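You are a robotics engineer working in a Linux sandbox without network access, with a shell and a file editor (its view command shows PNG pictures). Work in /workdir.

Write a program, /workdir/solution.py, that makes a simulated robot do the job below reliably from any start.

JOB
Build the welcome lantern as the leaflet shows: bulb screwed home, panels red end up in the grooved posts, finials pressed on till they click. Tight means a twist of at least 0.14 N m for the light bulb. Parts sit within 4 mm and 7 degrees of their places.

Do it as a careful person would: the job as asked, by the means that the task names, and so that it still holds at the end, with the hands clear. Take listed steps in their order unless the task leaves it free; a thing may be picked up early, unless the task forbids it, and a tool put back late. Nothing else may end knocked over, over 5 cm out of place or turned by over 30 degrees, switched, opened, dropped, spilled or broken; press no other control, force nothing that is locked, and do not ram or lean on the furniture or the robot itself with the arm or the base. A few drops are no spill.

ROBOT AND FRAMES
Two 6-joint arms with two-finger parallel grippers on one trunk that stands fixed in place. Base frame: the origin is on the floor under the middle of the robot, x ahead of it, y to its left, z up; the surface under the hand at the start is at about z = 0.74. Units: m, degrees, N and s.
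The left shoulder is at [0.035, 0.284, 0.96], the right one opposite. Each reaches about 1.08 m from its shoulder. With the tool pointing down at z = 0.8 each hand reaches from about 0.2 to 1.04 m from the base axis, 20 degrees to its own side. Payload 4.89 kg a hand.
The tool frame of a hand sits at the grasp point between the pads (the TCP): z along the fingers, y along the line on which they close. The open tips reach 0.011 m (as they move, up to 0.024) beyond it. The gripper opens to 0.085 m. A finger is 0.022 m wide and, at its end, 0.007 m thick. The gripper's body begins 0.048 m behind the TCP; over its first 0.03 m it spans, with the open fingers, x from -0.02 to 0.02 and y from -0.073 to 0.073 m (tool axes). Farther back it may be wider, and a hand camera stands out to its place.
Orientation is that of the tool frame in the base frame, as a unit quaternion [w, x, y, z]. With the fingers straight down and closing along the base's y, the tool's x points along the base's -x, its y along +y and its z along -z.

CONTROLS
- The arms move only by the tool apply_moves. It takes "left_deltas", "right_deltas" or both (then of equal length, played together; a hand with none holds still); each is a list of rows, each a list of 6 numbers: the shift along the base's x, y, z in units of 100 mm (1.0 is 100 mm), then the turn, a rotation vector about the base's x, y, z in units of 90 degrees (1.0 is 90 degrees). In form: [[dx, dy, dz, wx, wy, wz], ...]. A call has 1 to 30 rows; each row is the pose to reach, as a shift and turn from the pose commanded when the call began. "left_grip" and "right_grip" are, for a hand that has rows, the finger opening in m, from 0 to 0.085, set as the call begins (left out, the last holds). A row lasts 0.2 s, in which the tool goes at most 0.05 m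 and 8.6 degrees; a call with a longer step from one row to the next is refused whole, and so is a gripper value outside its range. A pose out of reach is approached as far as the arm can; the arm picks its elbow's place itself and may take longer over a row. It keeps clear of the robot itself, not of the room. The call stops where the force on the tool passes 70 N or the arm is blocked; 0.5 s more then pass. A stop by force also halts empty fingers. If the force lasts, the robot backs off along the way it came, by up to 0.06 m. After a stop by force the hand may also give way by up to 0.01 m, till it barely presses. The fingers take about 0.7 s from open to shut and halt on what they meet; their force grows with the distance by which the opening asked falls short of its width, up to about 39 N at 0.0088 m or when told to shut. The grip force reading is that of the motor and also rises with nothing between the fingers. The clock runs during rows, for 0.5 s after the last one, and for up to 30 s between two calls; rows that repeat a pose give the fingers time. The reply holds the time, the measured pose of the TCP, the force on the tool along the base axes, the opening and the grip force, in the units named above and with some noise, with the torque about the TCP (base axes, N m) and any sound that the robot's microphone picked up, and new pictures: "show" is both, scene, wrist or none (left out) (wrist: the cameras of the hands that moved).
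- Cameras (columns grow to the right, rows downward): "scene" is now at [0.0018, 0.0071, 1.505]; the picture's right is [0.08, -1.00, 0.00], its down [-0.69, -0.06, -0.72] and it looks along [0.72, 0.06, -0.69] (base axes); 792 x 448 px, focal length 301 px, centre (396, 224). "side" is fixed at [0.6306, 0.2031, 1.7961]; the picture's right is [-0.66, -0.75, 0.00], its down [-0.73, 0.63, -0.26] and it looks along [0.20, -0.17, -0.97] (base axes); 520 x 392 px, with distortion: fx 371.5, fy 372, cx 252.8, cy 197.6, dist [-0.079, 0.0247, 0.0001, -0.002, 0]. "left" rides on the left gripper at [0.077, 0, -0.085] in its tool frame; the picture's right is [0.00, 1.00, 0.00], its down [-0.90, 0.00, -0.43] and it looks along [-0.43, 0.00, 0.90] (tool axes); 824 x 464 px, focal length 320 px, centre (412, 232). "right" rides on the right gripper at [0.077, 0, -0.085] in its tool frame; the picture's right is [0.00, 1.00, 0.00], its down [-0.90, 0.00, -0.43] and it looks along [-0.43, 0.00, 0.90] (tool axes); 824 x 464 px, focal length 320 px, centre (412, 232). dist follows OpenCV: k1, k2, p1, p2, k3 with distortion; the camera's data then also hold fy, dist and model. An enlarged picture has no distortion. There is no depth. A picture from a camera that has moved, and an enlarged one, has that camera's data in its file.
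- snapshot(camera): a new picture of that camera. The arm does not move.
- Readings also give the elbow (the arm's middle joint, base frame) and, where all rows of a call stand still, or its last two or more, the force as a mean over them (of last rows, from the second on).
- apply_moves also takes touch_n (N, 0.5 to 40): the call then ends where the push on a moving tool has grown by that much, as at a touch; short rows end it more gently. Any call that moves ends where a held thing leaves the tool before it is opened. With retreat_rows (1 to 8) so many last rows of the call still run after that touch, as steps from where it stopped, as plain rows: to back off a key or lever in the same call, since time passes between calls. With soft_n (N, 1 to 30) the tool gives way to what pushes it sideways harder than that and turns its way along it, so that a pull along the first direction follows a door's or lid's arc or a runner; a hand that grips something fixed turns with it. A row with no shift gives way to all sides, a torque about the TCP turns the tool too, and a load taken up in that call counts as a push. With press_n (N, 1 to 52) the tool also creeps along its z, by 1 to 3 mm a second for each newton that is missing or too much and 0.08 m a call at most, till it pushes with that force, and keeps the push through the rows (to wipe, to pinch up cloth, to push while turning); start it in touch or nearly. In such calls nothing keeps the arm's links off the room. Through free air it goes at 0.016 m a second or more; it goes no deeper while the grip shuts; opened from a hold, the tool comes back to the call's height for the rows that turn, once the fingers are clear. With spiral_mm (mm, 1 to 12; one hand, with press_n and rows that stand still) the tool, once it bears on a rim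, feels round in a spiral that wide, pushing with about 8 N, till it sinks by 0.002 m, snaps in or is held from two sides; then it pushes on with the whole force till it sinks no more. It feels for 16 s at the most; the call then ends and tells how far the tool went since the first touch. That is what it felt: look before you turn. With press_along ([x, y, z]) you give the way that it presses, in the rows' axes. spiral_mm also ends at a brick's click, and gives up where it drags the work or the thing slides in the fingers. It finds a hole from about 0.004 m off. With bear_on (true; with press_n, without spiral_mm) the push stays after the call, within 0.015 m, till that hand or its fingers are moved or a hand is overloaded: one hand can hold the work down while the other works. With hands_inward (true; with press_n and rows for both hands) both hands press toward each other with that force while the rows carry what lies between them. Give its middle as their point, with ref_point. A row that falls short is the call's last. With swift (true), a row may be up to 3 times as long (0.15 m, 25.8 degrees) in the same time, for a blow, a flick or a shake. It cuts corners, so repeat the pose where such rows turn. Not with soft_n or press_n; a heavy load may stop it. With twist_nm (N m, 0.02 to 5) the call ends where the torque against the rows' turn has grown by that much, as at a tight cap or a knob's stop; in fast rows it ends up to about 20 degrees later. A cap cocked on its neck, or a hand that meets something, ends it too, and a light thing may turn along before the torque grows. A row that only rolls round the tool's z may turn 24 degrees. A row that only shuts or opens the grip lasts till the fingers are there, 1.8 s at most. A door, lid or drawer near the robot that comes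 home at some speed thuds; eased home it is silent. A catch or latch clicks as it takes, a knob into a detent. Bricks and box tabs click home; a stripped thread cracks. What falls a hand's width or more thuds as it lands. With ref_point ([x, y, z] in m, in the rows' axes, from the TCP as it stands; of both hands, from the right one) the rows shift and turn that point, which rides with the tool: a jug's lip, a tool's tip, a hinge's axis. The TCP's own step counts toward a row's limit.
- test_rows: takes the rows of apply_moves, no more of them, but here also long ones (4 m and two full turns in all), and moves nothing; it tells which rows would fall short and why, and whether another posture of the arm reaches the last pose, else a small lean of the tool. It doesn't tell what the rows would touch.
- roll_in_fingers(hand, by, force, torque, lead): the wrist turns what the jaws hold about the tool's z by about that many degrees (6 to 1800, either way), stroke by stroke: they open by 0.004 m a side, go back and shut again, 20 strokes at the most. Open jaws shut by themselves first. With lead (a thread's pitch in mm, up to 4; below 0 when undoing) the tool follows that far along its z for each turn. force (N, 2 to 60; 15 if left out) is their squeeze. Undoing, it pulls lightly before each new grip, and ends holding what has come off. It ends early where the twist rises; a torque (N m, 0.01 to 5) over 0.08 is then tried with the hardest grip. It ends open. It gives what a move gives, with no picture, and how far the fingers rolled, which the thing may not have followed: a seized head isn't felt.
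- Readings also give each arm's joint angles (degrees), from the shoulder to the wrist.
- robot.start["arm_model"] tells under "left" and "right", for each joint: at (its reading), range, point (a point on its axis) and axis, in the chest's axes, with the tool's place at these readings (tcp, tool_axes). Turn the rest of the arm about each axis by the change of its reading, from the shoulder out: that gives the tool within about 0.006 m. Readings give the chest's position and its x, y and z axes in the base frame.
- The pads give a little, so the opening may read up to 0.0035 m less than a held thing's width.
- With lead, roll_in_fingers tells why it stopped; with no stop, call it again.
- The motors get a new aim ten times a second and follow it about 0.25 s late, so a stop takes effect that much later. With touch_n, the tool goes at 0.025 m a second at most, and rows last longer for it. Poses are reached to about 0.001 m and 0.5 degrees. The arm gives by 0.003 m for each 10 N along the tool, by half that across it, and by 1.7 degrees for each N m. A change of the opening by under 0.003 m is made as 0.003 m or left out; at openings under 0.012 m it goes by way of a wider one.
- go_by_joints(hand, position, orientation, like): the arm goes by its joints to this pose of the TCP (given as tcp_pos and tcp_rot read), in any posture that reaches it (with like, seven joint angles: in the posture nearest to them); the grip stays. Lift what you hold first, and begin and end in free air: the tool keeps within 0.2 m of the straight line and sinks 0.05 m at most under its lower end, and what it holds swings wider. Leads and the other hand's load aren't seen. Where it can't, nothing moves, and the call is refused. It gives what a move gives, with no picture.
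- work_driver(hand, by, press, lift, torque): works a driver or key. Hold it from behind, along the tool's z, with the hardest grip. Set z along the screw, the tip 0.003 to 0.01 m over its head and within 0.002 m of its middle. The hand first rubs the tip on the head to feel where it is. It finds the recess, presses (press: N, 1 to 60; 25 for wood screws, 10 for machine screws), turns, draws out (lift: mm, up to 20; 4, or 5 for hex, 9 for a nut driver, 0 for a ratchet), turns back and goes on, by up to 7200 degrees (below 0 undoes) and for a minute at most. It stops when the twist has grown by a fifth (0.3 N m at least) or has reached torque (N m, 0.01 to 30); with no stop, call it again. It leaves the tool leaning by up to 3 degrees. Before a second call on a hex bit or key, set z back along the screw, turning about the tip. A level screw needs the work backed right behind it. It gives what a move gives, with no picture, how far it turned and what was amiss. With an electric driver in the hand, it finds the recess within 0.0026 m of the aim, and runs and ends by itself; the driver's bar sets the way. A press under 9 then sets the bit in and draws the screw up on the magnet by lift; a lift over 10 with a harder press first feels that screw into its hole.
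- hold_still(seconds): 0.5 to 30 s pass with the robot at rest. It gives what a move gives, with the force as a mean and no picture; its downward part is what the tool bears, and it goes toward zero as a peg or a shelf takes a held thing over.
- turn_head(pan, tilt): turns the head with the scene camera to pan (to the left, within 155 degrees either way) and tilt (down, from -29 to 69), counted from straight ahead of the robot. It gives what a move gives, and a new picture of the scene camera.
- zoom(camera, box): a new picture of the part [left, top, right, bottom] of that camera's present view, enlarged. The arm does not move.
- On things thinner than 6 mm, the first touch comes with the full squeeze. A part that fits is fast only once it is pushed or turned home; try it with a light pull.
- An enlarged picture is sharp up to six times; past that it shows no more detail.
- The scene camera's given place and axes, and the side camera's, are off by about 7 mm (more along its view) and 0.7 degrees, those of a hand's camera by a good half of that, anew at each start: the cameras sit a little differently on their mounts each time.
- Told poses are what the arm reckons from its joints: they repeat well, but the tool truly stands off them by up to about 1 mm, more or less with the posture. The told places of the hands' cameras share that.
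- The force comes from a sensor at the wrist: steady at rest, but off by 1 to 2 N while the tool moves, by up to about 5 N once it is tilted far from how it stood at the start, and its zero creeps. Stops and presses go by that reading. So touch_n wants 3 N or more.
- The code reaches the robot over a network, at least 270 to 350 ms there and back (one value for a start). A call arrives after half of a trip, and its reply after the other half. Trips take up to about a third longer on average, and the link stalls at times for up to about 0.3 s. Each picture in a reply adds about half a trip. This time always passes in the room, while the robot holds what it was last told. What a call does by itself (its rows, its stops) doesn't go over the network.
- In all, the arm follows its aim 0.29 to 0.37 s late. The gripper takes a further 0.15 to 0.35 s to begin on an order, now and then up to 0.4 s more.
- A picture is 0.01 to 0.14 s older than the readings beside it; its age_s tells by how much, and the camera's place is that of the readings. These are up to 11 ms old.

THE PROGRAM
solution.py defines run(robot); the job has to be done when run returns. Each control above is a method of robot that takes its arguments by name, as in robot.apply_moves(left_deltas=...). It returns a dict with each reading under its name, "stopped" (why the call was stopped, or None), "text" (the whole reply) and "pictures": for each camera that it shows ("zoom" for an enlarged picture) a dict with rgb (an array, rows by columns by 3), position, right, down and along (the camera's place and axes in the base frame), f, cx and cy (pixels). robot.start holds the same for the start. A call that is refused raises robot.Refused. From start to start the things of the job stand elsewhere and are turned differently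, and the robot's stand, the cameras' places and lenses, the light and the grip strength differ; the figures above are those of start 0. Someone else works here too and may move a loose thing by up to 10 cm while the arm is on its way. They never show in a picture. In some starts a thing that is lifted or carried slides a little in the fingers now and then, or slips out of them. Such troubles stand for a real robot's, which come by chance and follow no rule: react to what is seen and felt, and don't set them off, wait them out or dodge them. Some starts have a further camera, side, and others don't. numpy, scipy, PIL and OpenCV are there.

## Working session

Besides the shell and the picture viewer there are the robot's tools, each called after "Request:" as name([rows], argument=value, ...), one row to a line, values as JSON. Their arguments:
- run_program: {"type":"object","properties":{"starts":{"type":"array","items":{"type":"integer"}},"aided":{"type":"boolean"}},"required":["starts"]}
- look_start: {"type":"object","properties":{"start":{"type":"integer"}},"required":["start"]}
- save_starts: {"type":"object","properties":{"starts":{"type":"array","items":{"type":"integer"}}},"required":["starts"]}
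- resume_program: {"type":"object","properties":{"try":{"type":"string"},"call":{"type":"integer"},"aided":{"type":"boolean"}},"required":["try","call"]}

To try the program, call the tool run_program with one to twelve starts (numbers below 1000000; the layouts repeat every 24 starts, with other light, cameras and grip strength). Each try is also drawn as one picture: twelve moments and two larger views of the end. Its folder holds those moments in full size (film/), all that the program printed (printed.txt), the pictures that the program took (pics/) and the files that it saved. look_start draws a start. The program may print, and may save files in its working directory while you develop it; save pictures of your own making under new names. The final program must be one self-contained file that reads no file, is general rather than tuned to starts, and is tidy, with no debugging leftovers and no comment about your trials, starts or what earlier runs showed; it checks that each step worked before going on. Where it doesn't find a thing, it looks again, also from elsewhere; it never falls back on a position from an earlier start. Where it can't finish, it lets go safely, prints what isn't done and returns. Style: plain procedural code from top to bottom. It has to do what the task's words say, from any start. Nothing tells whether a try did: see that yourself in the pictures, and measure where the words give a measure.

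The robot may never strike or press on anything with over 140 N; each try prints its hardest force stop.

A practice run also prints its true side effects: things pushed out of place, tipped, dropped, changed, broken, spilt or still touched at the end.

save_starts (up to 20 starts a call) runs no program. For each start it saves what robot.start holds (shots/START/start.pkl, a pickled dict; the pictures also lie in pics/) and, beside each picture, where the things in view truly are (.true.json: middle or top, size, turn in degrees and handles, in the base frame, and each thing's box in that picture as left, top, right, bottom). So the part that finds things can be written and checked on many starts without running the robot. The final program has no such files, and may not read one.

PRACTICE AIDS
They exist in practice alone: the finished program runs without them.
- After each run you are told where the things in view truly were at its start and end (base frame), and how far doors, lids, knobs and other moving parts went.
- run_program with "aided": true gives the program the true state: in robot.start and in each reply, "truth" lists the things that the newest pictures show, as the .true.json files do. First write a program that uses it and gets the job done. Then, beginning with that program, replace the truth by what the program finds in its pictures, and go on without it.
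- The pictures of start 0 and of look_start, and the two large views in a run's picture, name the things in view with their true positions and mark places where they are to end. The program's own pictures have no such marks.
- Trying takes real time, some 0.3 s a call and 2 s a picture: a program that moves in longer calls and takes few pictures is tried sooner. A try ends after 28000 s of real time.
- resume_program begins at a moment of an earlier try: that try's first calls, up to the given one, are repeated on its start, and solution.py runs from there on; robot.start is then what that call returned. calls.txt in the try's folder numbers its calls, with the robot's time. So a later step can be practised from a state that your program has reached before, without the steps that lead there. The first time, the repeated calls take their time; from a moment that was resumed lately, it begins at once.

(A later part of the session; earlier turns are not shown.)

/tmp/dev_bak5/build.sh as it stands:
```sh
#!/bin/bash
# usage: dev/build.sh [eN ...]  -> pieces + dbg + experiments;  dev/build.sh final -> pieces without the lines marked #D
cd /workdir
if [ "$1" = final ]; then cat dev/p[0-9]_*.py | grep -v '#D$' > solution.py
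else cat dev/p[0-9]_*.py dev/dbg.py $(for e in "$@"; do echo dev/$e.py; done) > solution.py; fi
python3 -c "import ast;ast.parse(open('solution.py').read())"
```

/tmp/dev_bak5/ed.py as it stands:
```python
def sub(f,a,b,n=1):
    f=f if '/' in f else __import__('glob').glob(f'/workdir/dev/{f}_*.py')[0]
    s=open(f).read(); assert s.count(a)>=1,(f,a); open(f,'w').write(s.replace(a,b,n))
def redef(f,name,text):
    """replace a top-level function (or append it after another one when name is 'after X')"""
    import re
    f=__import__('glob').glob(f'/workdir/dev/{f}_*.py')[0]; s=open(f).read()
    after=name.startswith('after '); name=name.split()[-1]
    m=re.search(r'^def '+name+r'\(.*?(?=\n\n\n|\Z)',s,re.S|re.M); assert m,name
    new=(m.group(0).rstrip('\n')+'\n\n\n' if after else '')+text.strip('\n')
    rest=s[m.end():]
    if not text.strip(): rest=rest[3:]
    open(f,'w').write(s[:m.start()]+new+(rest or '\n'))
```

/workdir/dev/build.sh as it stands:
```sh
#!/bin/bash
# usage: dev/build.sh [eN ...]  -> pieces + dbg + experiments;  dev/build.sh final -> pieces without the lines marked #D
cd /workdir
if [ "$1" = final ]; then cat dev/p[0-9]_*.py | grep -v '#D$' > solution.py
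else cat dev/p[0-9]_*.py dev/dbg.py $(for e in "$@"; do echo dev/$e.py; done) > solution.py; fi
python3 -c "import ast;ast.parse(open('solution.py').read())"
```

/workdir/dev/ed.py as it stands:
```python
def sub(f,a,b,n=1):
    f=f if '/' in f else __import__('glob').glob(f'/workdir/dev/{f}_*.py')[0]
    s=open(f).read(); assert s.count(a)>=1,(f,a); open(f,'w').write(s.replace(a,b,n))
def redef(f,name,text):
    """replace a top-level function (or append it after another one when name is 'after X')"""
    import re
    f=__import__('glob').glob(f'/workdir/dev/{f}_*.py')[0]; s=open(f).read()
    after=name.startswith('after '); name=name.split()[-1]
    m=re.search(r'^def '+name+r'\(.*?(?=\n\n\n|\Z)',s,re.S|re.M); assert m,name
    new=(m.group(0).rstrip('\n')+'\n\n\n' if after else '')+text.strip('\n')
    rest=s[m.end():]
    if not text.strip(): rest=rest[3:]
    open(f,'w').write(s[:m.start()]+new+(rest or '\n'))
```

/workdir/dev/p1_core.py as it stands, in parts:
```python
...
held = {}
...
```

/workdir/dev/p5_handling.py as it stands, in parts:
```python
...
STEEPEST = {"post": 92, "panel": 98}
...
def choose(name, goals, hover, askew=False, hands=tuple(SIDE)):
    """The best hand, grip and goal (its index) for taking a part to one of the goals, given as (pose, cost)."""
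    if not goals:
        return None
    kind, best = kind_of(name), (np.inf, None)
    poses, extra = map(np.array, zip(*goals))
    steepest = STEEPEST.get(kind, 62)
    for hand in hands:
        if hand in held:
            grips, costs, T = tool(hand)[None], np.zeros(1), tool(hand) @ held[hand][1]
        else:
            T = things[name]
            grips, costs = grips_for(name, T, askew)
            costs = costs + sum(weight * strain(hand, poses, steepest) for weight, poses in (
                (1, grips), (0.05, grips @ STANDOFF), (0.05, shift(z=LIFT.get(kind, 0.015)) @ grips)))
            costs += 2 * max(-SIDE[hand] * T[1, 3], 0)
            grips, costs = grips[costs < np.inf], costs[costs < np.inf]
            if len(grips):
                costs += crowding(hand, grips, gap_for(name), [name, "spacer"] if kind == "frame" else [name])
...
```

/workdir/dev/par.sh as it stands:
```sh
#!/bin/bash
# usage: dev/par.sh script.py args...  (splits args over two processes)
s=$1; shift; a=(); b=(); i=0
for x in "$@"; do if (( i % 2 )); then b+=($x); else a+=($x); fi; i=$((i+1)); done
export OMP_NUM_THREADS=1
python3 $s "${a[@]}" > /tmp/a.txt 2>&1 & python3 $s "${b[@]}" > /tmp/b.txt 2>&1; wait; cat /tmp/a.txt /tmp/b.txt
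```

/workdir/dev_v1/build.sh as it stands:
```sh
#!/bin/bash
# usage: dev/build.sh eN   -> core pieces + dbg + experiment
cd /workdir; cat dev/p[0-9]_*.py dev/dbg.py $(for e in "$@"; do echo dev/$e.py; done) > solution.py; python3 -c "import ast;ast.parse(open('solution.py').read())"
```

```bash
cd /workdir && python3 - <<'E'
exec(open('dev/ed.py').read())
sub('p5','''    steepest = STEEPEST.get(kind, 62)
    for hand in hands:
''','''    for hand in hands:
        # A part may have turned a little in the fingers, so the tool may lean more once it is held.
        steepest = STEEPEST.get(kind, 72 if hand in held else 62)
''')
E
cat dev/sim.py | head -90; cat dev/t27.py
```

```text
# planning-only simulator: perfect knowledge, no pictures
exec(open('/workdir/dev/off.py').read())
import time
LOG=[]
def log(*a): LOG.append(' '.join(map(str,a)))
def note(*a): pass
def call(control, **a):
    now['text']=''; now['t']=now.get('t',0)+1; stopped=None
    if control=='apply_moves':
        for h in SIDE:
            if h+'_deltas' in a:
                r=np.array(a[h+'_deltas'][-1]); T=tool(h); w=opening(h)
                if h+'_grip' in a:
                    w=a[h+'_grip']
                    if w==0 and now.get('aim'): w=WIDTH[kind_of(now['aim'])]
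                settool(h, at(T[:3,3]+r[:3]/10, turn(r[3:]*90)@T), w)
                if not within_reach(posture(h,tool(h)),0.817)[0]: log('UNREACH',h,fmt(tool(h)@DOWN)); now['bad']=now.get('bad',0)+1
        if 'press_n' in a: now['clicked']=True
    if control=='roll_in_fingers': stopped='torque asked for'
    return {'stopped':stopped,'text':''}
for h in SIDE: now[h+'_force']=[0,0,0]; now[h+'_grip_force']=0
now['ncall']=0
def save_state(tag): pass
def take_picture(hand, points=None, margin=0): return camera_at(hand, tool(hand), opening(hand))
def examine(name, views): now['aim']=name; return len(views)>1
def read_grooves(name, T, views): return T, True
def measure_held(hand): pass
def find_base_again(hand):
    look_from_elsewhere(hand,'base',things['base'],[]); place_base(things['base'])
def bulb_height(hand):
    look_from_elsewhere(hand, "bulb", things['bulb'], [], SLANTED); return 0.0606
def lower(hand, goal): straight(hand, goal); return 0.0
def check_standing(hand, name): pass
def look_again(): raise RuntimeError('lost')
LAY=pickle.load(open('/workdir/dev/layouts.pkl','rb'))
def setup(k, seed=None):
    tries.clear(); bad_grips.clear(); things.clear(); mounted.clear(); held.clear(); LOG.clear(); now['bad']=0; now['t']=0
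    T,now['table'],now['table top']=LAY[k]; things.update({n:U.copy() for n,U in T.items()}); place_base(things['base'])
    for h in SIDE: settool(h,parked(h))
    if seed is not None:
        rng=np.random.default_rng(seed)
        for n in small_loose_parts(): del things[n]
        for n in ['ring','bulb']+['finial %d'%i for i in (1,2,3,4)]: scatter(n,rng)
def scatter(n,rng,box=((.61,-.45),(1.04,.33)),room=0.025,rest=None):
    things.pop(n,None)
    while True:
        R=RESTING[kind_of(n)][int(n=='finial 3')] if rest is None else rest
        U=shift(*rng.uniform(*box),TABLE)@turn(Z,rng.uniform(0,360))@R
        P=extent(n,U)
        if distance_to_things(P).min()>room and inland(P).min()>.02 and np.hypot(*U[:2,3])<1.06: things[n]=U; return
def go(until=None):
    done.clear(); done.add('survey'); out=[]
    while (step:=next_step(None)) and len(out)<2:
        title,action,args=step
        if title==until: break
        tries[title]+=1
        if tries[title]>5: out.append(title+' loops'); break
        log('=====',title); where=fmt(things[title]) if title in things else ''
        try: action(*args); done.add(title)
        except Trouble as e:
            out.append(f'{title} {where}: {e}'); come_clear()
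    return out
if __name__=='__main__':
    for a in sys.argv[1:]:
        k,seed=(list(map(int,a.split(':')))+[None])[:2]
        t0=time.time(); setup(k,seed); out=go()
        print(a,out or 'ok','aside',[l.split('(')[0].split('down')[1].strip() for l in LOG if 'set down' in l],'unreach',now['bad'],'%.0fs'%(time.time()-t0),flush=True)
# planning only: parts dropped close to things. args kind:layout:count
__name__='x'; exec(open('/workdir/dev/sim.py').read())
import copy
_shove=shove
def shove(name):
    T=things[name]; _shove(name); m=np.array(list(map(float,LOG[-1].split('[')[1].split(']')[0].split())))
    things[name]=shift(*(m-0.02*unit(m)))@T
    if name.startswith(('finial','ring')) and things[name][2,3]>TABLE+.02 and distance_to_things(middle(name,things[name])[None]*[1,1,0]+(TABLE+.01)*Z,[name])[0]>-.003:
        out=unit((middle(name,things[name])-things["base"][:3,3])*[1,1,0])
        while distance_to_things(exact(name,shift(z=-.03)@things[name]),[name]).min()<.004: things[name]=shift(*out*.002)@things[name]
        things[name]=shift(z=-(things[name][2,3]-TABLE-(0 if lean(T)<10 else .0083)))@things[name]
def exact(name,U):
    return apply(U,SHAPES[kind_of(name)]['faces'].reshape(-1,3)) if kind_of(name) in ('finial','ring','bulb') else extent(name,U)
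for a in sys.argv[1:]:
    kind,k,count=a.split(':'); k=int(k); setup(k)
    for n in NAMES:
        if kind_of(n)==kind: name=n
    done.clear(); done.add('survey')
    while sum(kind_of(n)==kind and n not in mounted for n in NAMES)>1 or now.get('turn')!=kind or next_step(None)[1]!=mount or now['turn']!=kind:
        title,action,args=next_step(None)
        if action==mount and kind_of(title)==kind and sum(kind_of(n)==kind and n not in mounted for n in NAMES)==1: break
        tries[title]+=1; action(*args); done.add(title)
    name=[n for n in NAMES if kind_of(n)==kind and n not in mounted][0]
    saved=copy.deepcopy((things,mounted)); rng=np.random.default_rng(k+int(os.environ.get('S',0))); stat=collections.Counter(); t0=time.time()
    for i in range(int(count)):
        things.clear(); mounted.clear(); held.clear(); tries.clear(); things.update(copy.deepcopy(saved[0])); mounted.update(saved[1]); place_base(things['base']); del things[name]
        for h in SIDE: settool(h,parked(h))
        ledge=kind=='finial' and i%5==4
        while True:
            R=RESTING[kind][int(kind=='finial' and rng.random()<.25)]
            near=things['base'][:2,3]+rng.uniform(-.17,.17,2) if i%2==0 or ledge else rng.uniform((.6,-.45),(1.03,.5))
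            U=shift(*near,TABLE+.03*ledge)@turn(Z,rng.uniform(0,360))@R; P=exact(name,U)
            if ledge:
                if .06<abs(middle(name,inv(things['base'])@U)[:2]).max()<.074 and distance_to_things(P,['base']).min()>0: break
            elif 0<distance_to_things(P).min()<.008 and inland(P).min()>.01 and np.hypot(*U[:2,3])<1.06: break
        things[name]=U; LOG.clear(); by=min((n for n in things if n!=name),key=lambda n:distance_to(P,n,things[n]).min()); res='loops'
        for step in range(6):
            try: mount(name)
            except Trouble as e: res=str(e); break
            if name in mounted: res='ok'; break
        how=''.join('S' if 'shove' in l else 'a' if 'set down' in l else '' for l in LOG)
        stat[res+' '+how]+=1
        if res!='ok': print('  ',a,i,'ledge' if ledge else by,fmt(U),'local',(middle(name,inv(things[by])@U)*1000).round(),how,res,flush=True)
    print(a,dict(stat),'%.0fs'%(time.time()-t0),flush=True)
```

```bash
cd /workdir && time dev/par.sh dev/sim.py 0 1 2 3 4 5 6 7 8 9 10 11 2:5 7:6 | cut -c1-200; dev/build.sh; wc -l solution.py
```

```text
0 ok aside ['base', 'bulb', 'finial 2'] unreach 0 17s
2 ok aside ['finial 4', 'base', 'finial 1'] unreach 0 17s
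4 ok aside ['finial 1', 'base', 'finial 4'] unreach 0 17s
6 ok aside ['ring', 'finial 1', 'finial 3', 'base', 'bulb'] unreach 0 21s
8 ok aside ['finial 1', 'bulb', 'base'] unreach 0 17s
10 ok aside ['finial 1', 'base'] unreach 0 16s
2:5 ok aside ['base', 'bulb', 'finial 4'] unreach 0 17s
1 ok aside ['ring', 'bulb', 'base', 'finial 4'] unreach 0 20s
3 ok aside ['ring', 'base', 'bulb', 'finial 4'] unreach 0 18s
5 ok aside ['finial 3', 'base'] unreach 0 15s
7 ok aside ['bulb', 'base', 'finial 2'] unreach 0 15s
9 ok aside ['finial 4', 'base', 'finial 2'] unreach 0 17s
11 ok aside ['finial 1', 'finial 2', 'base'] unreach 0 19s
7:6 ok aside ['base', 'finial 2', 'finial 4'] unreach 0 16s
2288 solution.py
real	2m2.565s
user	3m49.730s
sys	0m2.878s
```

Request:
run_program(starts=[60,61,62,63,64,65,66,67,68,69,70,71])

```text
start 60: the program ran to its end; ended at 1507 s after 594 calls; force stops 0; side effects: none; picture: runs/038_start60/film.png
truly, at the start (base frame, m): lantern base middle [0.789, -0.055, 0.768], turned -79.0 degrees; brass ring middle [0.983, -0.052, 0.747], turned -8.0 degrees; grooved post middle [0.891, 0.315, 0.828], turned -97.0 degrees; silk panel middle [0.872, -0.22, 0.809], turned 13.0 degrees; grooved post middle [0.885, 0.265, 0.828], turned -7.0 degrees; silk panel middle [0.883, -0.268, 0.809], turned 13.0 degrees; grooved post middle [0.879, 0.215, 0.828], turned -97.0 degrees; silk panel middle [0.894, -0.317, 0.809], turned 13.0 degrees; grooved post middle [0.873, 0.166, 0.828], turned 83.0 degrees; silk panel middle [0.904, -0.36, 0.809], turned 13.0 degrees; top frame middle [0.69, 0.288, 0.758], turned -107.0 degrees; light bulb middle [0.982, 0.207, 0.756], turned -107.0 degrees; brass finial middle [0.784, 0.065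, 0.749], turned -80.0 degrees; brass finial middle [0.689, -0.235, 0.749], turned 166.0 degrees; brass finial middle [0.736, -0.269, 0.749], turned -105.0 degrees; brass finial middle [0.644, -0.226, 0.749], turned 76.0 degrees
truly, at the end (base frame, m): lantern base middle [0.71, 0.0, 0.768], turned -81.0 degrees; brass ring middle [0.71, -0.001, 0.777], turned -22.0 degrees; grooved post middle [0.664, -0.063, 0.836], turned 9.0 degrees; silk panel middle [0.718, -0.054, 0.834], turned 9.0 degrees; grooved post middle [0.756, 0.063, 0.836], turned -172.0 degrees; silk panel middle [0.702, 0.055, 0.834], turned 9.0 degrees; grooved post middle [0.773, -0.046, 0.836], turned 99.0 degrees; silk panel middle [0.655, -0.009, 0.834], turned 99.0 degrees; grooved post middle [0.647, 0.046, 0.836], turned -82.0 degrees; silk panel middle [0.763, 0.009, 0.834], turned 99.0 degrees; top frame middle [0.71, 0.001, 0.904], turned -81.0 degrees; light bulb middle [0.71, 0.0, 0.815], turned 141.0 degrees; brass finial middle [0.647, 0.046, 0.921], turned -7.0 degrees; brass finial middle [0.756, 0.063, 0.921], turned -155.0 degrees; brass finial middle [0.773, -0.046, 0.921], turned -144.0 degrees; brass finial middle [0.664, -0.063, 0.921], turned -127.0 degrees
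The lantern is built.

start 61: the program ran to its end; ended at 1697 s after 656 calls; force stops 0; side effects: none; picture: runs/038_start61/film.png
truly, at the start (base frame, m): lantern base middle [0.881, 0.086, 0.768], turned -10.0 degrees; brass ring middle [0.689, -0.043, 0.747], turned -151.0 degrees; grooved post middle [0.951, 0.499, 0.828], turned -98.0 degrees; silk panel middle [0.911, -0.125, 0.809], turned 8.0 degrees; grooved post middle [0.945, 0.45, 0.828], turned -8.0 degrees; silk panel middle [0.919, -0.175, 0.809], turned 8.0 degrees; grooved post middle [0.938, 0.4, 0.828], turned -98.0 degrees; silk panel middle [0.926, -0.224, 0.809], turned 8.0 degrees; grooved post middle [0.931, 0.351, 0.828], turned 82.0 degrees; silk panel middle [0.932, -0.268, 0.809], turned 8.0 degrees; top frame middle [0.703, 0.332, 0.758], turned -78.0 degrees; light bulb middle [0.975, 0.26, 0.756], turned 60.0 degrees; brass finial middle [0.672, 0.142, 0.749], turned -116.0 degrees; brass finial middle [1.005, -0.013, 0.749], turned -122.0 degrees; brass finial middle [0.751, -0.214, 0.749], turned -10.0 degrees; brass finial middle [0.862, -0.37, 0.749], turned -99.0 degrees
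truly, at the end (base frame, m): lantern base middle [0.711, -0.001, 0.768], turned -12.0 degrees; brass ring middle [0.71, -0.001, 0.777], turned -166.0 degrees; grooved post middle [0.645, -0.043, 0.836], turned -14.0 degrees; silk panel middle [0.698, -0.055, 0.834], turned -12.0 degrees; grooved post middle [0.668, 0.064, 0.836], turned -103.0 degrees; silk panel middle [0.721, 0.052, 0.834], turned -12.0 degrees; grooved post middle [0.776, 0.041, 0.836], turned 168.0 degrees; silk panel middle [0.764, -0.013, 0.834], turned 78.0 degrees; grooved post middle [0.752, -0.066, 0.836], turned 78.0 degrees; silk panel middle [0.656, 0.01, 0.834], turned 78.0 degrees; top frame middle [0.711, 0.0, 0.904], turned -102.0 degrees; light bulb middle [0.711, -0.001, 0.815], turned 25.0 degrees; brass finial middle [0.668, 0.064, 0.921], turned -162.0 degrees; brass finial middle [0.645, -0.043, 0.921], turned -1.0 degrees; brass finial middle [0.776, 0.041, 0.921], turned -158.0 degrees; brass finial middle [0.752, -0.066, 0.921], turned -159.0 degrees
finial 3: the finial is not where it was seen
The lantern is built.

start 62: the program ran to its end; ended at 1573 s after 613 calls; force stops 0; side effects: none; picture: runs/038_start62/film.png
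truly, at the start (base frame, m): lantern base middle [0.857, 0.028, 0.768], turned 90.0 degrees; brass ring middle [0.67, -0.131, 0.747], turned 97.0 degrees; grooved post middle [0.971, 0.379, 0.828], turned -100.0 degrees; silk panel middle [0.889, -0.198, 0.809], turned 25.0 degrees; grooved post middle [0.962, 0.33, 0.828], turned -10.0 degrees; silk panel middle [0.91, -0.243, 0.809], turned 25.0 degrees; grooved post middle [0.954, 0.28, 0.828], turned -100.0 degrees; silk panel middle [0.931, -0.288, 0.809], turned 25.0 degrees; grooved post middle [0.946, 0.231, 0.828], turned 80.0 degrees; silk panel middle [0.949, -0.329, 0.809], turned 25.0 degrees; top frame middle [0.729, 0.309, 0.758], turned -89.0 degrees; light bulb middle [0.652, 0.11, 0.756], turned -165.0 degrees; brass finial middle [0.832, -0.088, 0.749], turned -107.0 degrees; brass finial middle [0.788, -0.165, 0.749], turned 47.0 degrees; brass finial middle [0.736, -0.175, 0.752], turned -109.0 degrees; brass finial middle [0.624, -0.317, 0.749], turned -103.0 degrees
truly, at the end (base frame, m): lantern base middle [0.71, 0.0, 0.768], turned 81.0 degrees; brass ring middle [0.71, 0.0, 0.777], turned 67.0 degrees; grooved post middle [0.647, -0.046, 0.836], turned -9.0 degrees; silk panel middle [0.701, -0.054, 0.834], turned -9.0 degrees; grooved post middle [0.664, 0.063, 0.836], turned -99.0 degrees; silk panel middle [0.718, 0.054, 0.834], turned -9.0 degrees; grooved post middle [0.772, 0.046, 0.836], turned 171.0 degrees; silk panel middle [0.655, 0.009, 0.834], turned 82.0 degrees; grooved post middle [0.756, -0.063, 0.836], turned 80.0 degrees; silk panel middle [0.764, -0.009, 0.834], turned 82.0 degrees; top frame middle [0.71, 0.0, 0.904], turned -99.0 degrees; light bulb middle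 [0.71, 0.0, 0.815], turned -164.0 degrees; brass finial middle [0.664, 0.063, 0.921], turned 141.0 degrees; brass finial middle [0.647, -0.046, 0.921], turned -154.0 degrees; brass finial middle [0.756, -0.063, 0.921], turned -105.0 degrees; brass finial middle [0.772, 0.045, 0.921], turned -157.0 degrees
base: the base is not where it was seen
The lantern is built.

start 63: the program ran to its end; ended at 2002 s after 756 calls; force stops 0; side effects: none; picture: runs/038_start63/film.png
truly, at the start (base frame, m): lantern base middle [0.805, 0.129, 0.768], turned -172.0 degrees; brass ring middle [0.652, 0.229, 0.747], turned 24.0 degrees; grooved post middle [0.866, 0.536, 0.828], turned -72.0 degrees; silk panel middle [0.814, -0.138, 0.809], turned 0.0 degrees; grooved post middle [0.881, 0.488, 0.828], turned 18.0 degrees; silk panel middle [0.814, -0.188, 0.809], turned 0.0 degrees; grooved post middle [0.897, 0.441, 0.828], turned -72.0 degrees; silk panel middle [0.814, -0.238, 0.809], turned 0.0 degrees; grooved post middle [0.912, 0.393, 0.828], turned 108.0 degrees; silk panel middle [0.814, -0.282, 0.809], turned 0.0 degrees; top frame middle [0.714, 0.392, 0.758], turned -82.0 degrees; light bulb middle [0.979, 0.24, 0.756], turned -81.0 degrees; brass finial middle [0.686, 0.159, 0.749], turned 69.0 degrees; brass finial middle [0.961, -0.033, 0.749], turned -116.0 degrees; brass finial middle [0.839, -0.052, 0.749], turned -91.0 degrees; brass finial middle [1.015, -0.138, 0.749], turned -79.0 degrees
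truly, at the end (base frame, m): lantern base middle [0.699, 0.0, 0.768], turned -174.0 degrees; brass ring middle [0.7, 0.0, 0.777], turned -23.0 degrees; grooved post middle [0.748, 0.06, 0.836], turned -174.0 degrees; silk panel middle [0.705, -0.055, 0.834], turned 6.0 degrees; grooved post middle [0.639, 0.049, 0.836], turned -84.0 degrees; silk panel middle [0.693, 0.054, 0.834], turned 6.0 degrees; grooved post middle [0.65, -0.061, 0.836], turned 6.0 degrees; silk panel middle [0.753, 0.005, 0.834], turned 96.0 degrees; grooved post middle [0.759, -0.049, 0.836], turned 96.0 degrees; silk panel middle [0.645, -0.006, 0.834], turned 96.0 degrees; top frame middle [0.699, -0.001, 0.904], turned -84.0 degrees; light bulb middle [0.699, 0.0, 0.815], turned -104.0 degrees; brass finial middle [0.748, 0.06, 0.921], turned -172.0 degrees; brass finial middle [0.65, -0.061, 0.921], turned -148.0 degrees; brass finial middle [0.639, 0.049, 0.921], turned 138.0 degrees; brass finial middle [0.759, -0.049, 0.921], turned 27.0 degrees
ring: the ring is not where it was seen
panel 2: the panel slipped out of the fingers
finial 3: the fingers did not close on the finial
The lantern is built.

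start 64: the program ran to its end; ended at 1795 s after 687 calls; force stops 0; side effects: none; picture: runs/038_start64/film.png
truly, at the start (base frame, m): lantern base middle [0.782, 0.05, 0.768], turned -115.0 degrees; brass ring middle [0.697, -0.107, 0.747], turned 103.0 degrees; grooved post middle [0.936, 0.435, 0.828], turned -84.0 degrees; silk panel middle [0.926, -0.154, 0.809], turned -25.0 degrees; grooved post middle [0.941, 0.385, 0.828], turned 6.0 degrees; silk panel middle [0.905, -0.2, 0.809], turned -25.0 degrees; grooved post middle [0.947, 0.335, 0.828], turned -84.0 degrees; silk panel middle [0.885, -0.245, 0.809], turned -25.0 degrees; grooved post middle [0.952, 0.286, 0.828], turned 96.0 degrees; silk panel middle [0.866, -0.286, 0.809], turned -25.0 degrees; top frame middle [0.799, 0.282, 0.758], turned -94.0 degrees; light bulb middle [0.947, 0.031, 0.756], turned 113.0 degrees; brass finial middle [0.599, 0.102, 0.749], turned -146.0 degrees; brass finial middle [0.631, -0.014, 0.749], turned -2.0 degrees; brass finial middle [0.621, -0.247, 0.752], turned -107.0 degrees; brass finial middle [0.685, -0.219, 0.749], turned 9.0 degrees
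truly, at the end (base frame, m): lantern base middle [0.711, -0.001, 0.768], turned -116.0 degrees; brass ring middle [0.71, 0.0, 0.777], turned 123.0 degrees; grooved post middle [0.637, -0.026, 0.836], turned -26.0 degrees; silk panel middle [0.662, 0.023, 0.834], turned 64.0 degrees; grooved post middle [0.686, 0.073, 0.836], turned -116.0 degrees; silk panel middle [0.76, -0.025, 0.834], turned 64.0 degrees; grooved post middle [0.785, 0.024, 0.836], turned 152.0 degrees; silk panel middle [0.687, -0.049, 0.834], turned -26.0 degrees; grooved post middle [0.736, -0.074, 0.836], turned 63.0 degrees; silk panel middle [0.736, 0.049, 0.834], turned -26.0 degrees; top frame middle [0.711, -0.001, 0.904], turned -116.0 degrees; light bulb middle [0.711, -0.001, 0.815], turned 168.0 degrees; brass finial middle [0.785, 0.024, 0.921], turned -176.0 degrees; brass finial middle [0.736, -0.074, 0.921], turned -17.0 degrees; brass finial middle [0.686, 0.073, 0.921], turned -79.0 degrees; brass finial middle [0.637, -0.026, 0.921], turned -163.0 degrees
ring: the fingers did not close on the ring
The lantern is built.

start 65: the program ran to its end; ended at 1774 s after 730 calls; force stops 0; side effects: none; picture: runs/038_start65/film.png
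truly, at the start (base frame, m): lantern base middle [0.822, 0.045, 0.768], turned 86.0 degrees; brass ring middle [0.654, -0.076, 0.747], turned -93.0 degrees; grooved post middle [0.874, 0.377, 0.828], turned -85.0 degrees; silk panel middle [0.926, -0.155, 0.809], turned -4.0 degrees; grooved post middle [0.878, 0.327, 0.828], turned 5.0 degrees; silk panel middle [0.923, -0.205, 0.809], turned -4.0 degrees; grooved post middle [0.882, 0.277, 0.828], turned -85.0 degrees; silk panel middle [0.919, -0.255, 0.809], turned -4.0 degrees; grooved post middle [0.886, 0.227, 0.828], turned 95.0 degrees; silk panel middle [0.917, -0.3, 0.809], turned -4.0 degrees; top frame middle [0.689, 0.281, 0.758], turned -111.0 degrees; light bulb middle [0.985, 0.118, 0.756], turned -86.0 degrees; brass finial middle [0.699, -0.012, 0.749], turned -43.0 degrees; brass finial middle [0.932, -0.064, 0.749], turned 33.0 degrees; brass finial middle [0.782, -0.214, 0.749], turned 13.0 degrees; brass finial middle [0.813, -0.315, 0.749], turned -154.0 degrees
truly, at the end (base frame, m): lantern base middle [0.706, -0.007, 0.768], turned 81.0 degrees; brass ring middle [0.704, -0.008, 0.777], turned -93.0 degrees; grooved post middle [0.643, -0.053, 0.836], turned -9.0 degrees; silk panel middle [0.698, -0.061, 0.834], turned -9.0 degrees; grooved post middle [0.769, 0.039, 0.836], turned 171.0 degrees; silk panel middle [0.715, 0.047, 0.834], turned -9.0 degrees; grooved post middle [0.752, -0.069, 0.836], turned 81.0 degrees; silk panel middle [0.76, -0.015, 0.834], turned 81.0 degrees; grooved post middle [0.66, 0.056, 0.836], turned -99.0 degrees; silk panel middle [0.652, 0.002, 0.834], turned 81.0 degrees; top frame middle [0.706, -0.007, 0.904], turned -99.0 degrees; light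 bulb middle [0.706, -0.007, 0.815], turned 157.0 degrees; brass finial middle [0.769, 0.039, 0.921], turned -161.0 degrees; brass finial middle [0.643, -0.053, 0.921], turned -143.0 degrees; brass finial middle [0.66, 0.056, 0.921], turned -39.0 degrees; brass finial middle [0.752, -0.069, 0.921], turned -162.0 degrees
frame: the frame does not go into its place
The lantern is built.

start 66: the program ran to its end; ended at 1611 s after 635 calls; force stops 0; side effects: none; picture: runs/038_start66/film.png
truly, at the start (base frame, m): lantern base middle [0.791, 0.049, 0.768], turned -87.0 degrees; brass ring middle [0.642, 0.198, 0.747], turned -83.0 degrees; grooved post middle [0.952, 0.477, 0.828], turned -115.0 degrees; silk panel middle [0.884, -0.094, 0.809], turned 3.0 degrees; grooved post middle [0.931, 0.432, 0.828], turned -25.0 degrees; silk panel middle [0.886, -0.144, 0.809], turned 3.0 degrees; grooved post middle [0.91, 0.386, 0.828], turned -115.0 degrees; silk panel middle [0.889, -0.194, 0.809], turned 3.0 degrees; grooved post middle [0.889, 0.341, 0.828], turned 65.0 degrees; silk panel middle [0.891, -0.238, 0.809], turned 3.0 degrees; top frame middle [0.722, 0.344, 0.758], turned -87.0 degrees; light bulb middle [0.94, 0.125, 0.756], turned -117.0 degrees; brass finial middle [0.734, -0.12, 0.749], turned -65.0 degrees; brass finial middle [0.647, -0.011, 0.749], turned -68.0 degrees; brass finial middle [0.682, -0.195, 0.752], turned -104.0 degrees; brass finial middle [0.647, -0.303, 0.749], turned -80.0 degrees
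truly, at the end (base frame, m): lantern base middle [0.71, 0.001, 0.768], turned -82.0 degrees; brass ring middle [0.709, 0.001, 0.777], turned -97.0 degrees; grooved post middle [0.757, 0.063, 0.836], turned -173.0 degrees; silk panel middle [0.702, 0.056, 0.834], turned 8.0 degrees; grooved post middle [0.648, 0.048, 0.836], turned -82.0 degrees; silk panel middle [0.654, -0.006, 0.834], turned 98.0 degrees; grooved post middle [0.771, -0.046, 0.836], turned 98.0 degrees; silk panel middle [0.764, 0.009, 0.834], turned 97.0 degrees; grooved post middle [0.662, -0.061, 0.836], turned 8.0 degrees; silk panel middle [0.717, -0.053, 0.834], turned 8.0 degrees; top frame middle [0.71, 0.001, 0.904], turned -82.0 degrees; light bulb middle [0.71, 0.001, 0.815], turned -142.0 degrees; brass finial middle [0.662, -0.061, 0.921], turned -4.0 degrees; brass finial middle [0.648, 0.048, 0.921], turned -40.0 degrees; brass finial middle [0.771, -0.046, 0.921], turned -148.0 degrees; brass finial middle [0.757, 0.063, 0.921], turned -157.0 degrees
The lantern is built.

start 67: the program ran to its end; ended at 1657 s after 646 calls; force stops 0; side effects: none; picture: runs/038_start67/film.png
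truly, at the start (base frame, m): lantern base middle [0.875, 0.046, 0.768], turned -95.0 degrees; brass ring middle [0.729, 0.107, 0.747], turned 138.0 degrees; grooved post middle [0.91, 0.5, 0.828], turned -98.0 degrees; silk panel middle [0.798, -0.096, 0.809], turned 9.0 degrees; grooved post middle [0.903, 0.45, 0.828], turned -8.0 degrees; silk panel middle [0.806, -0.145, 0.809], turned 9.0 degrees; grooved post middle [0.896, 0.401, 0.828], turned -98.0 degrees; silk panel middle [0.814, -0.195, 0.809], turned 9.0 degrees; grooved post middle [0.89, 0.351, 0.828], turned 82.0 degrees; silk panel middle [0.82, -0.239, 0.809], turned 9.0 degrees; top frame middle [0.725, 0.417, 0.758], turned -64.0 degrees; light bulb middle [0.915, 0.218, 0.756], turned 119.0 degrees; brass finial middle [0.699, -0.127, 0.749], turned 15.0 degrees; brass finial middle [0.717, -0.008, 0.749], turned -24.0 degrees; brass finial middle [0.619, -0.135, 0.752], turned -65.0 degrees; brass finial middle [0.744, -0.317, 0.749], turned 131.0 degrees
truly, at the end (base frame, m): lantern base middle [0.71, 0.04, 0.768], turned -96.0 degrees; brass ring middle [0.71, 0.04, 0.777], turned 143.0 degrees; grooved post middle [0.759, -0.02, 0.836], turned 83.0 degrees; silk panel middle [0.704, -0.014, 0.834], turned -6.0 degrees; grooved post middle [0.662, 0.101, 0.836], turned -96.0 degrees; silk panel middle [0.716, 0.094, 0.834], turned -6.0 degrees; grooved post middle [0.77, 0.089, 0.836], turned 174.0 degrees; silk panel middle [0.764, 0.034, 0.834], turned 84.0 degrees; grooved post middle [0.649, -0.009, 0.836], turned -7.0 degrees; silk panel middle [0.655, 0.046, 0.834], turned 83.0 degrees; top frame middle [0.71, 0.041, 0.904], turned -96.0 degrees; light bulb middle [0.71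, 0.04, 0.815], turned -177.0 degrees; brass finial middle [0.649, -0.009, 0.921], turned -21.0 degrees; brass finial middle [0.77, 0.089, 0.921], turned 115.0 degrees; brass finial middle [0.662, 0.101, 0.921], turned -51.0 degrees; brass finial middle [0.759, -0.02, 0.921], turned 130.0 degrees
finial 4: the finial is not where it was seen
The lantern is built.

start 68: the program ran to its end; ended at 1547 s after 617 calls; force stops 0; side effects: none; picture: runs/038_start68/film.png
truly, at the start (base frame, m): lantern base middle [0.838, 0.049, 0.768], turned 174.0 degrees; brass ring middle [0.683, -0.268, 0.747], turned -63.0 degrees; grooved post middle [0.956, 0.448, 0.828], turned -116.0 degrees; silk panel middle [0.912, -0.128, 0.809], turned 6.0 degrees; grooved post middle [0.934, 0.403, 0.828], turned -26.0 degrees; silk panel middle [0.918, -0.178, 0.809], turned 6.0 degrees; grooved post middle [0.912, 0.358, 0.828], turned -116.0 degrees; silk panel middle [0.923, -0.227, 0.809], turned 6.0 degrees; grooved post middle [0.89, 0.313, 0.828], turned 64.0 degrees; silk panel middle [0.928, -0.272, 0.809], turned 6.0 degrees; top frame middle [0.678, 0.317, 0.758], turned -86.0 degrees; light bulb middle [0.701, 0.179, 0.756], turned 83.0 degrees; brass finial middle [0.653, 0.086, 0.749], turned 127.0 degrees; brass finial middle [0.712, -0.082, 0.749], turned 40.0 degrees; brass finial middle [0.669, -0.2, 0.749], turned -28.0 degrees; brass finial middle [0.688, -0.369, 0.749], turned 114.0 degrees
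truly, at the end (base frame, m): lantern base middle [0.711, 0.0, 0.768], turned 173.0 degrees; brass ring middle [0.711, 0.0, 0.777], turned -25.0 degrees; grooved post middle [0.772, 0.047, 0.836], turned 172.0 degrees; silk panel middle [0.704, -0.054, 0.834], turned -7.0 degrees; grooved post middle [0.663, 0.061, 0.836], turned -98.0 degrees; silk panel middle [0.657, 0.007, 0.834], turned 83.0 degrees; grooved post middle [0.758, -0.061, 0.836], turned 82.0 degrees; silk panel middle [0.765, -0.007, 0.834], turned 83.0 degrees; grooved post middle [0.649, -0.047, 0.836], turned -8.0 degrees; silk panel middle [0.717, 0.054, 0.834], turned -8.0 degrees; top frame middle [0.711, 0.0, 0.904], turned -97.0 degrees; light bulb middle [0.711, 0.0, 0.815], turned 174.0 degrees; brass finial middle [0.649, -0.047, 0.921], turned 6.0 degrees; brass finial middle [0.663, 0.061, 0.921], turned 5.0 degrees; brass finial middle [0.772, 0.047, 0.921], turned -157.0 degrees; brass finial middle [0.758, -0.061, 0.921], turned -164.0 degrees
The lantern is built.

start 69: the program ran to its end; ended at 2062 s after 756 calls; force stops 0; side effects: none; picture: runs/038_start69/film.png
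truly, at the start (base frame, m): lantern base middle [0.858, 0.078, 0.768], turned 174.0 degrees; brass ring middle [0.716, 0.032, 0.747], turned -93.0 degrees; grooved post middle [0.959, 0.408, 0.828], turned -103.0 degrees; silk panel middle [0.915, -0.144, 0.809], turned 10.0 degrees; grooved post middle [0.947, 0.359, 0.828], turned -13.0 degrees; silk panel middle [0.923, -0.194, 0.809], turned 10.0 degrees; grooved post middle [0.936, 0.31, 0.828], turned -103.0 degrees; silk panel middle [0.932, -0.243, 0.809], turned 10.0 degrees; grooved post middle [0.925, 0.262, 0.828], turned 77.0 degrees; silk panel middle [0.939, -0.287, 0.809], turned 10.0 degrees; top frame middle [0.707, 0.301, 0.758], turned -96.0 degrees; light bulb middle [0.73, 0.161, 0.756], turned 69.0 degrees; brass finial middle [0.815, -0.089, 0.749], turned 33.0 degrees; brass finial middle [0.652, 0.0, 0.749], turned 7.0 degrees; brass finial middle [0.703, -0.162, 0.749], turned 83.0 degrees; brass finial middle [0.767, -0.336, 0.749], turned -3.0 degrees
truly, at the end (base frame, m): lantern base middle [0.708, 0.001, 0.768], turned 173.0 degrees; brass ring middle [0.708, 0.0, 0.777], turned -92.0 degrees; grooved post middle [0.647, -0.047, 0.836], turned -8.0 degrees; silk panel middle [0.701, -0.054, 0.834], turned -7.0 degrees; grooved post middle [0.661, 0.062, 0.836], turned -98.0 degrees; silk panel middle [0.715, 0.054, 0.834], turned -7.0 degrees; grooved post middle [0.769, 0.048, 0.836], turned 173.0 degrees; silk panel middle [0.654, 0.007, 0.834], turned 83.0 degrees; grooved post middle [0.755, -0.061, 0.836], turned 83.0 degrees; silk panel middle [0.762, -0.007, 0.834], turned 83.0 degrees; top frame middle [0.708, 0.001, 0.904], turned 83.0 degrees; light bulb middle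 [0.708, 0.001, 0.815], turned 154.0 degrees; brass finial middle [0.647, -0.047, 0.921], turned 7.0 degrees; brass finial middle [0.755, -0.061, 0.921], turned -131.0 degrees; brass finial middle [0.769, 0.048, 0.921], turned -157.0 degrees; brass finial middle [0.661, 0.062, 0.921], turned -44.0 degrees
base: the finial is not where it was seen
frame: the frame slipped out of the fingers
The lantern is built.

start 70: the program ran to its end; ended at 1899 s after 747 calls; force stops 0; side effects: none; picture: runs/038_start70/film.png
truly, at the start (base frame, m): lantern base middle [0.776, 0.069, 0.768], turned 106.0 degrees; brass ring middle [0.727, -0.107, 0.747], turned 4.0 degrees; grooved post middle [0.937, 0.417, 0.828], turned -91.0 degrees; silk panel middle [0.865, -0.193, 0.809], turned 24.0 degrees; grooved post middle [0.936, 0.367, 0.828], turned -1.0 degrees; silk panel middle [0.886, -0.239, 0.809], turned 24.0 degrees; grooved post middle [0.935, 0.317, 0.828], turned -91.0 degrees; silk panel middle [0.906, -0.285, 0.809], turned 24.0 degrees; grooved post middle [0.934, 0.267, 0.828], turned 89.0 degrees; silk panel middle [0.924, -0.325, 0.809], turned 24.0 degrees; top frame middle [0.736, 0.331, 0.758], turned -77.0 degrees; light bulb middle [0.947, 0.102, 0.756], turned -35.0 degrees; brass finial middle [0.648, -0.154, 0.749], turned 61.0 degrees; brass finial middle [0.81, -0.054, 0.749], turned -6.0 degrees; brass finial middle [0.681, -0.261, 0.752], turned -107.0 degrees; brass finial middle [0.623, -0.383, 0.749], turned -179.0 degrees
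truly, at the end (base frame, m): lantern base middle [0.71, -0.001, 0.768], turned 90.0 degrees; brass ring middle [0.71, -0.001, 0.777], turned 11.0 degrees; grooved post middle [0.655, -0.056, 0.836], turned 0.0 degrees; silk panel middle [0.71, -0.055, 0.834], turned 0.0 degrees; grooved post middle [0.655, 0.054, 0.836], turned -89.0 degrees; silk panel middle [0.656, 0.0, 0.834], turned 90.0 degrees; grooved post middle [0.765, 0.054, 0.836], turned 179.0 degrees; silk panel middle [0.71, 0.054, 0.834], turned 0.0 degrees; grooved post middle [0.765, -0.055, 0.836], turned 91.0 degrees; silk panel middle [0.765, 0.0, 0.834], turned 90.0 degrees; top frame middle [0.71, -0.001, 0.904], turned -89.0 degrees; light bulb middle [0.71, -0.001, 0.815], turned 34.0 degrees; brass finial middle [0.655, -0.056, 0.921], turned -134.0 degrees; brass finial middle [0.765, -0.055, 0.921], turned -169.0 degrees; brass finial middle [0.765, 0.054, 0.921], turned -73.0 degrees; brass finial middle [0.655, 0.054, 0.921], turned 134.0 degrees
base: the base slipped out of the fingers
bulb: the bulb slipped out of the fingers
The lantern is built.

start 71: the program ran to its end; ended at 1709 s after 672 calls; force stops 0; side effects: none; picture: runs/038_start71/film.png
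truly, at the start (base frame, m): lantern base middle [0.762, -0.002, 0.768], turned -49.0 degrees; brass ring middle [0.666, -0.202, 0.747], turned -12.0 degrees; grooved post middle [0.97, 0.371, 0.828], turned -104.0 degrees; silk panel middle [0.916, -0.273, 0.809], turned 4.0 degrees; grooved post middle [0.958, 0.323, 0.828], turned -14.0 degrees; silk panel middle [0.92, -0.323, 0.809], turned 4.0 degrees; grooved post middle [0.947, 0.274, 0.828], turned -104.0 degrees; silk panel middle [0.923, -0.373, 0.809], turned 4.0 degrees; grooved post middle [0.935, 0.225, 0.828], turned 76.0 degrees; silk panel middle [0.926, -0.417, 0.809], turned 4.0 degrees; top frame middle [0.677, 0.246, 0.758], turned -98.0 degrees; light bulb middle [0.987, 0.144, 0.756], turned 134.0 degrees; brass finial middle [0.872, -0.189, 0.749], turned 164.0 degrees; brass finial middle [0.738, -0.152, 0.749], turned -74.0 degrees; brass finial middle [0.638, -0.271, 0.752], turned -61.0 degrees; brass finial middle [0.708, -0.463, 0.749], turned 2.0 degrees
truly, at the end (base frame, m): lantern base middle [0.71, 0.0, 0.768], turned -53.0 degrees; brass ring middle [0.71, 0.0, 0.777], turned 23.0 degrees; grooved post middle [0.633, 0.012, 0.836], turned -54.0 degrees; silk panel middle [0.743, -0.044, 0.834], turned 36.0 degrees; grooved post middle [0.721, 0.077, 0.836], turned -144.0 degrees; silk panel middle [0.677, 0.044, 0.834], turned 36.0 degrees; grooved post middle [0.787, -0.011, 0.836], turned 126.0 degrees; silk panel middle [0.666, -0.032, 0.834], turned -53.0 degrees; grooved post middle [0.699, -0.076, 0.836], turned 37.0 degrees; silk panel middle [0.754, 0.032, 0.834], turned -54.0 degrees; top frame middle [0.71, 0.001, 0.904], turned -144.0 degrees; light bulb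 middle [0.71, 0.0, 0.815], turned 153.0 degrees; brass finial middle [0.633, 0.012, 0.921], turned 54.0 degrees; brass finial middle [0.699, -0.076, 0.921], turned -8.0 degrees; brass finial middle [0.721, 0.077, 0.921], turned -33.0 degrees; brass finial middle [0.787, -0.011, 0.921], turned -165.0 degrees
finial 2: the finial slipped out of the fingers
The lantern is built.
```

```bash
cd /workdir; cp -r dev /tmp/dev_bak6; F="cand \|still there\|found finial\|seated\|grooves"; grep -v "$F" runs/038_start65/log.txt | awk '/===== frame/{f=1} f' | head -52 | cut -c1-170; grep "post" runs/038_start65/log.txt | grep seated | cut -c1-150;  echo; grep -v "$F" runs/038_start64/log.txt | grep -B7 -A7 "did not close" | cut -c1-170;  echo; grep -v "$F" runs/038_start63/log.txt | grep -B7 -A7 "did not close" | cut -c1-170
```

```text
===== frame 1087.5
113 t1098 examine frame left (0.689 0.281 0.762) yaw -21 lean 0>0 share 0.85 
114 t1103 examine frame left (0.689 0.281 0.762) yaw -21 lean 0>0 share 0.90 
115 t1108 examine frame left (0.689 0.281 0.762) yaw -21 lean 0>0 share 0.89 
   grip frame left (0.668 0.226 0.778) yaw -21 lean 0>159 [0.0001 0.0129]
   closed on frame 0.0328 37.1 [-0.2 -0.1  1.2] off [-0.0002  0.0002 -0.0005]
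119 t1132 held frame right (0.705 -0.007 0.939) yaw -9 lean 0>56 share 0.80 
    in-hand [ 0.3 -0.  -0.5] [0.1 0.3 0.1] base [-0.6 -5.2] cam [0.1 0.1 0.4] share 0.62
123 t1146 held frame right (0.706 -0.011 0.938) yaw -9 lean 0>45 share 0.76 
    in-hand [-0.3  0.1  0.2] [ 0.  0. -0.] base [ 0.1 -0. ] cam [-0.3  0.   0.3] share 0.59
   lowered frame left 0.0172 [0.5 0.6 0.9] side [ 0.2 -0.7 17.2]
127 t1160 held frame right (0.705 -0.011 0.938) yaw -9 lean 0>-32 share 0.79 
    in-hand [ 0.2  0.  -0.2] [-0.1 -0.1  0.1] base [-0.9 -4. ] cam [-0.5 -0.2  0.4] share 0.57
   lowered frame left 0.0172 [0.6 0.4 0.6] side [-0.4 -0.1 17.2]
131 t1174 held frame right (0.704 -0.016 0.938) yaw -9 lean 0>77 share 0.78 
    in-hand [ 0.1 -0.   0. ] [ 0.   0.2 -0.2] base [0.4 1.4] cam [-0.4 -0.3  0.4] share 0.59
   lowered frame left 0.0175 [ 0.8 -0.1  0.3] side [ 0.1  0.2 17.5]
135 t1188 held frame right (0.706 -0.014 0.938) yaw -9 lean 0>-62 share 0.81 
    in-hand [-0.4 -0.1  0.2] [0.  0.1 0.1] base [0.2 0.9] cam [-0.3 -0.1  0.2] share 0.59
   lowered frame left 0.0173 [ 0.1 -0.3  0.7] side [-0.4 -0.3 17.3]
139 t1203 held frame right (0.705 -0.012 0.938) yaw -9 lean 0>46 share 0.79 
    in-hand [ 0.2  0.3 -0.6] [-0.1  0.1  0. ] base [0.2 0.9] cam [-0.3 -0.   0.6] share 0.62
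   lowered frame left 0.0178 [ 1.  -0.1  0.9] side [-0.2  0.1 17.8]
143 t1217 held frame right (0.704 -0.013 0.937) yaw -9 lean 0>-19 share 0.76 
    in-hand [ 0.2 -0.3  0.7] [ 0.   0.2 -0.2] base [-0.2 -0.1] cam [-0.4 -0.   0.2] share 0.63
   lowered frame left 0.0173 [0.3 0.5 0.4] side [-0.5  0.4 17.3]
147 t1231 held frame right (0.705 -0.014 0.938) yaw -9 lean 0>-178 share 0.81 
    in-hand [-0.5 -0.2 -0.2] [0.  0.  0.1] base [0.3 1. ] cam [-0.3 -0.2  0.4] share 0.60
   lowered frame left 0.0174 [0.  0.1 0.3] side [ 0.4  0.4 17.4]
TROUBLE frame the frame does not go into its place
   set down frame (0.689 0.281 0.762) yaw -21 lean 0>0 left 0.0004
STATE 529 1268.8
===== search 1268.8
===== frame 1312.1
154 t1323 examine frame left (0.689 0.281 0.762) yaw -21 lean 0>0 share 0.83 
155 t1328 examine frame left (0.689 0.281 0.762) yaw -21 lean 0>0 share 0.85 
156 t1333 examine frame left (0.688 0.281 0.762) yaw -21 lean 0>0 share 0.90 
   grip frame left (0.709 0.336 0.778) yaw -21 lean 0>159 [0.0002 0.0155]
   closed on frame 0.0328 36.9 [-0.1 -0.6  0.5] off [-0.     -0.0003  0.0002]
160 t1359 held frame right (0.707 -0.007 0.938) yaw -9 lean 1>-30 share 0.82 
    in-hand [-0.1 -0.1 -0. ] [-0.4  0.5  0.1] base [-0.2 -0.2] cam [-0.  -0.4  0.2] share 0.79
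   lowered frame left 0.0005 [-0.5  0.1  2.2] side [ 0.8 -0.5  0.5]
===== finial 1 1377.2
163 t1389 examine finial 1 right (0.942 -0.057 0.748) yaw -148 lean 84>-148 share 0.83 
164 t1394 examine finial 1 right (0.942 -0.058 0.748) yaw -147 lean 84>-147 share 0.86 
165 t1405 examine finial 1 right (0.941 -0.058 0.748) yaw -147 lean 84>-147 share 0.86 
   grip finial 1 right (0.919 -0.072 0.767) yaw -147 lean 52>-147 [0.0004 0.3841]
   closed on finial 1 0.0188 36.8 [ 0.2 -1.   0.8] off [-0.0002  0.0002  0.0003]
    pin [-0.1 -0.1 -0. ] 0.81
169 t1436 held finial 1 left (0.643 -0.052 0.929) yaw 36 lean 1>-70 share 0.86 
    in-hand [-0.1  0.1  0.9] [-0.1 -0.2  0.6] base [0.1 0.2] cam [-0.3  0.7  0.4] share 0.71
   lowered finial 1 left 0.0019 [ 0.7 -0.3  1.4] side [-0.2 -0.1  1.9]
 44 t 590 seated post 1 left (0.643 -0.053 0.900) yaw -9 lean 0>-89 share 0.82 
 45 t 590 seated post 1 right (0.643 -0.052 0.900) yaw -8 lean 0>37 share 0.83 
 53 t 658 seated post 2 left (0.752 -0.070 0.900) yaw 81 lean 0>175 share 0.77 
 54 t 658 seated post 2 right (0.752 -0.069 0.900) yaw 81 lean 0>-104 share 0.76 
 62 t 727 seated post 3 left (0.660 0.056 0.901) yaw -99 lean 0>136 share 0.81 
 63 t 727 seated post 3 right (0.659 0.055 0.900) yaw -98 lean 0>-129 share 0.75 
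 71 t 796 seated post 4 left (0.768 0.038 0.900) yaw 171 lean 0>-174 share 0.85 
 72 t 796 seated post 4 right (0.769 0.039 0.900) yaw 171 lean 0>-131 share 0.81 

===== ring 303.6
 17 t 315 examine ring right (0.701 -0.300 0.740) yaw 107 lean 0>0 share 0.62 
 18 t 320 examine ring right (0.700 -0.299 0.741) yaw 107 lean 0>112 share 0.90 
 19 t 324 examine ring right (0.701 -0.300 0.741) yaw 107 lean 0>112 share 0.93 
   grip ring right (0.701 -0.300 0.764) yaw -30 lean 0>150 [0.0009 0.    ]
   touched [ 0.0003  0.0006 -0.0052] [-0.2  0.1  1. ]
   closed on ring 0.072 0.2 [-0.2  0.1  1. ] off [ 0.0003  0.0006 -0.0052]
TROUBLE ring the fingers did not close on the ring
STATE 120 348.4
===== search 348.4
  found ring (0.672 -0.354 0.740) yaw -26 lean 0>0 merit 0.86 
  found bulb (0.946 0.026 0.760) yaw -87 lean 72>-87 merit 0.75 
===== ring 392.0
 26 t 403 examine ring right (0.670 -0.353 0.740) yaw -26 lean 0>0 share 0.71 
 27 t 408 examine ring right (0.669 -0.353 0.741) yaw -26 lean 0>90 share 0.89 

165 t1607 examine finial 3 right (1.018 -0.151 0.748) yaw 102 lean 84>102 share 0.87 
166 t1614 examine finial 3 right (1.017 -0.151 0.748) yaw 102 lean 84>102 share 0.92 
167 t1621 examine finial 3 right (1.017 -0.151 0.748) yaw 102 lean 84>102 share 0.87 
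168 t1625 examine finial 3 right (1.018 -0.151 0.748) yaw 102 lean 84>102 share 0.87 
   grip finial 3 right (1.008 -0.137 0.770) yaw 12 lean 30>-168 [2.000e-04 2.108e-01]
   touched [-0.      0.     -0.0065] [-0.1 -0.3 -0.6]
   closed on finial 3 0.0325 0.0 [-0.1 -0.3 -0.6] off [-0.      0.     -0.0065]
TROUBLE finial 3 the fingers did not close on the finial
STATE 619 1650.4
===== search 1650.4
===== finial 3 1693.7
175 t1704 examine finial 3 right (1.019 -0.150 0.748) yaw 101 lean 84>101 share 0.91 
176 t1710 examine finial 3 right (1.018 -0.150 0.748) yaw 101 lean 84>101 share 0.87 
177 t1718 examine finial 3 right (1.019 -0.150 0.748) yaw 101 lean 84>101 share 0.91 
178 t1724 examine finial 3 right (1.018 -0.150 0.748) yaw 101 lean 84>101 share 0.87 
```

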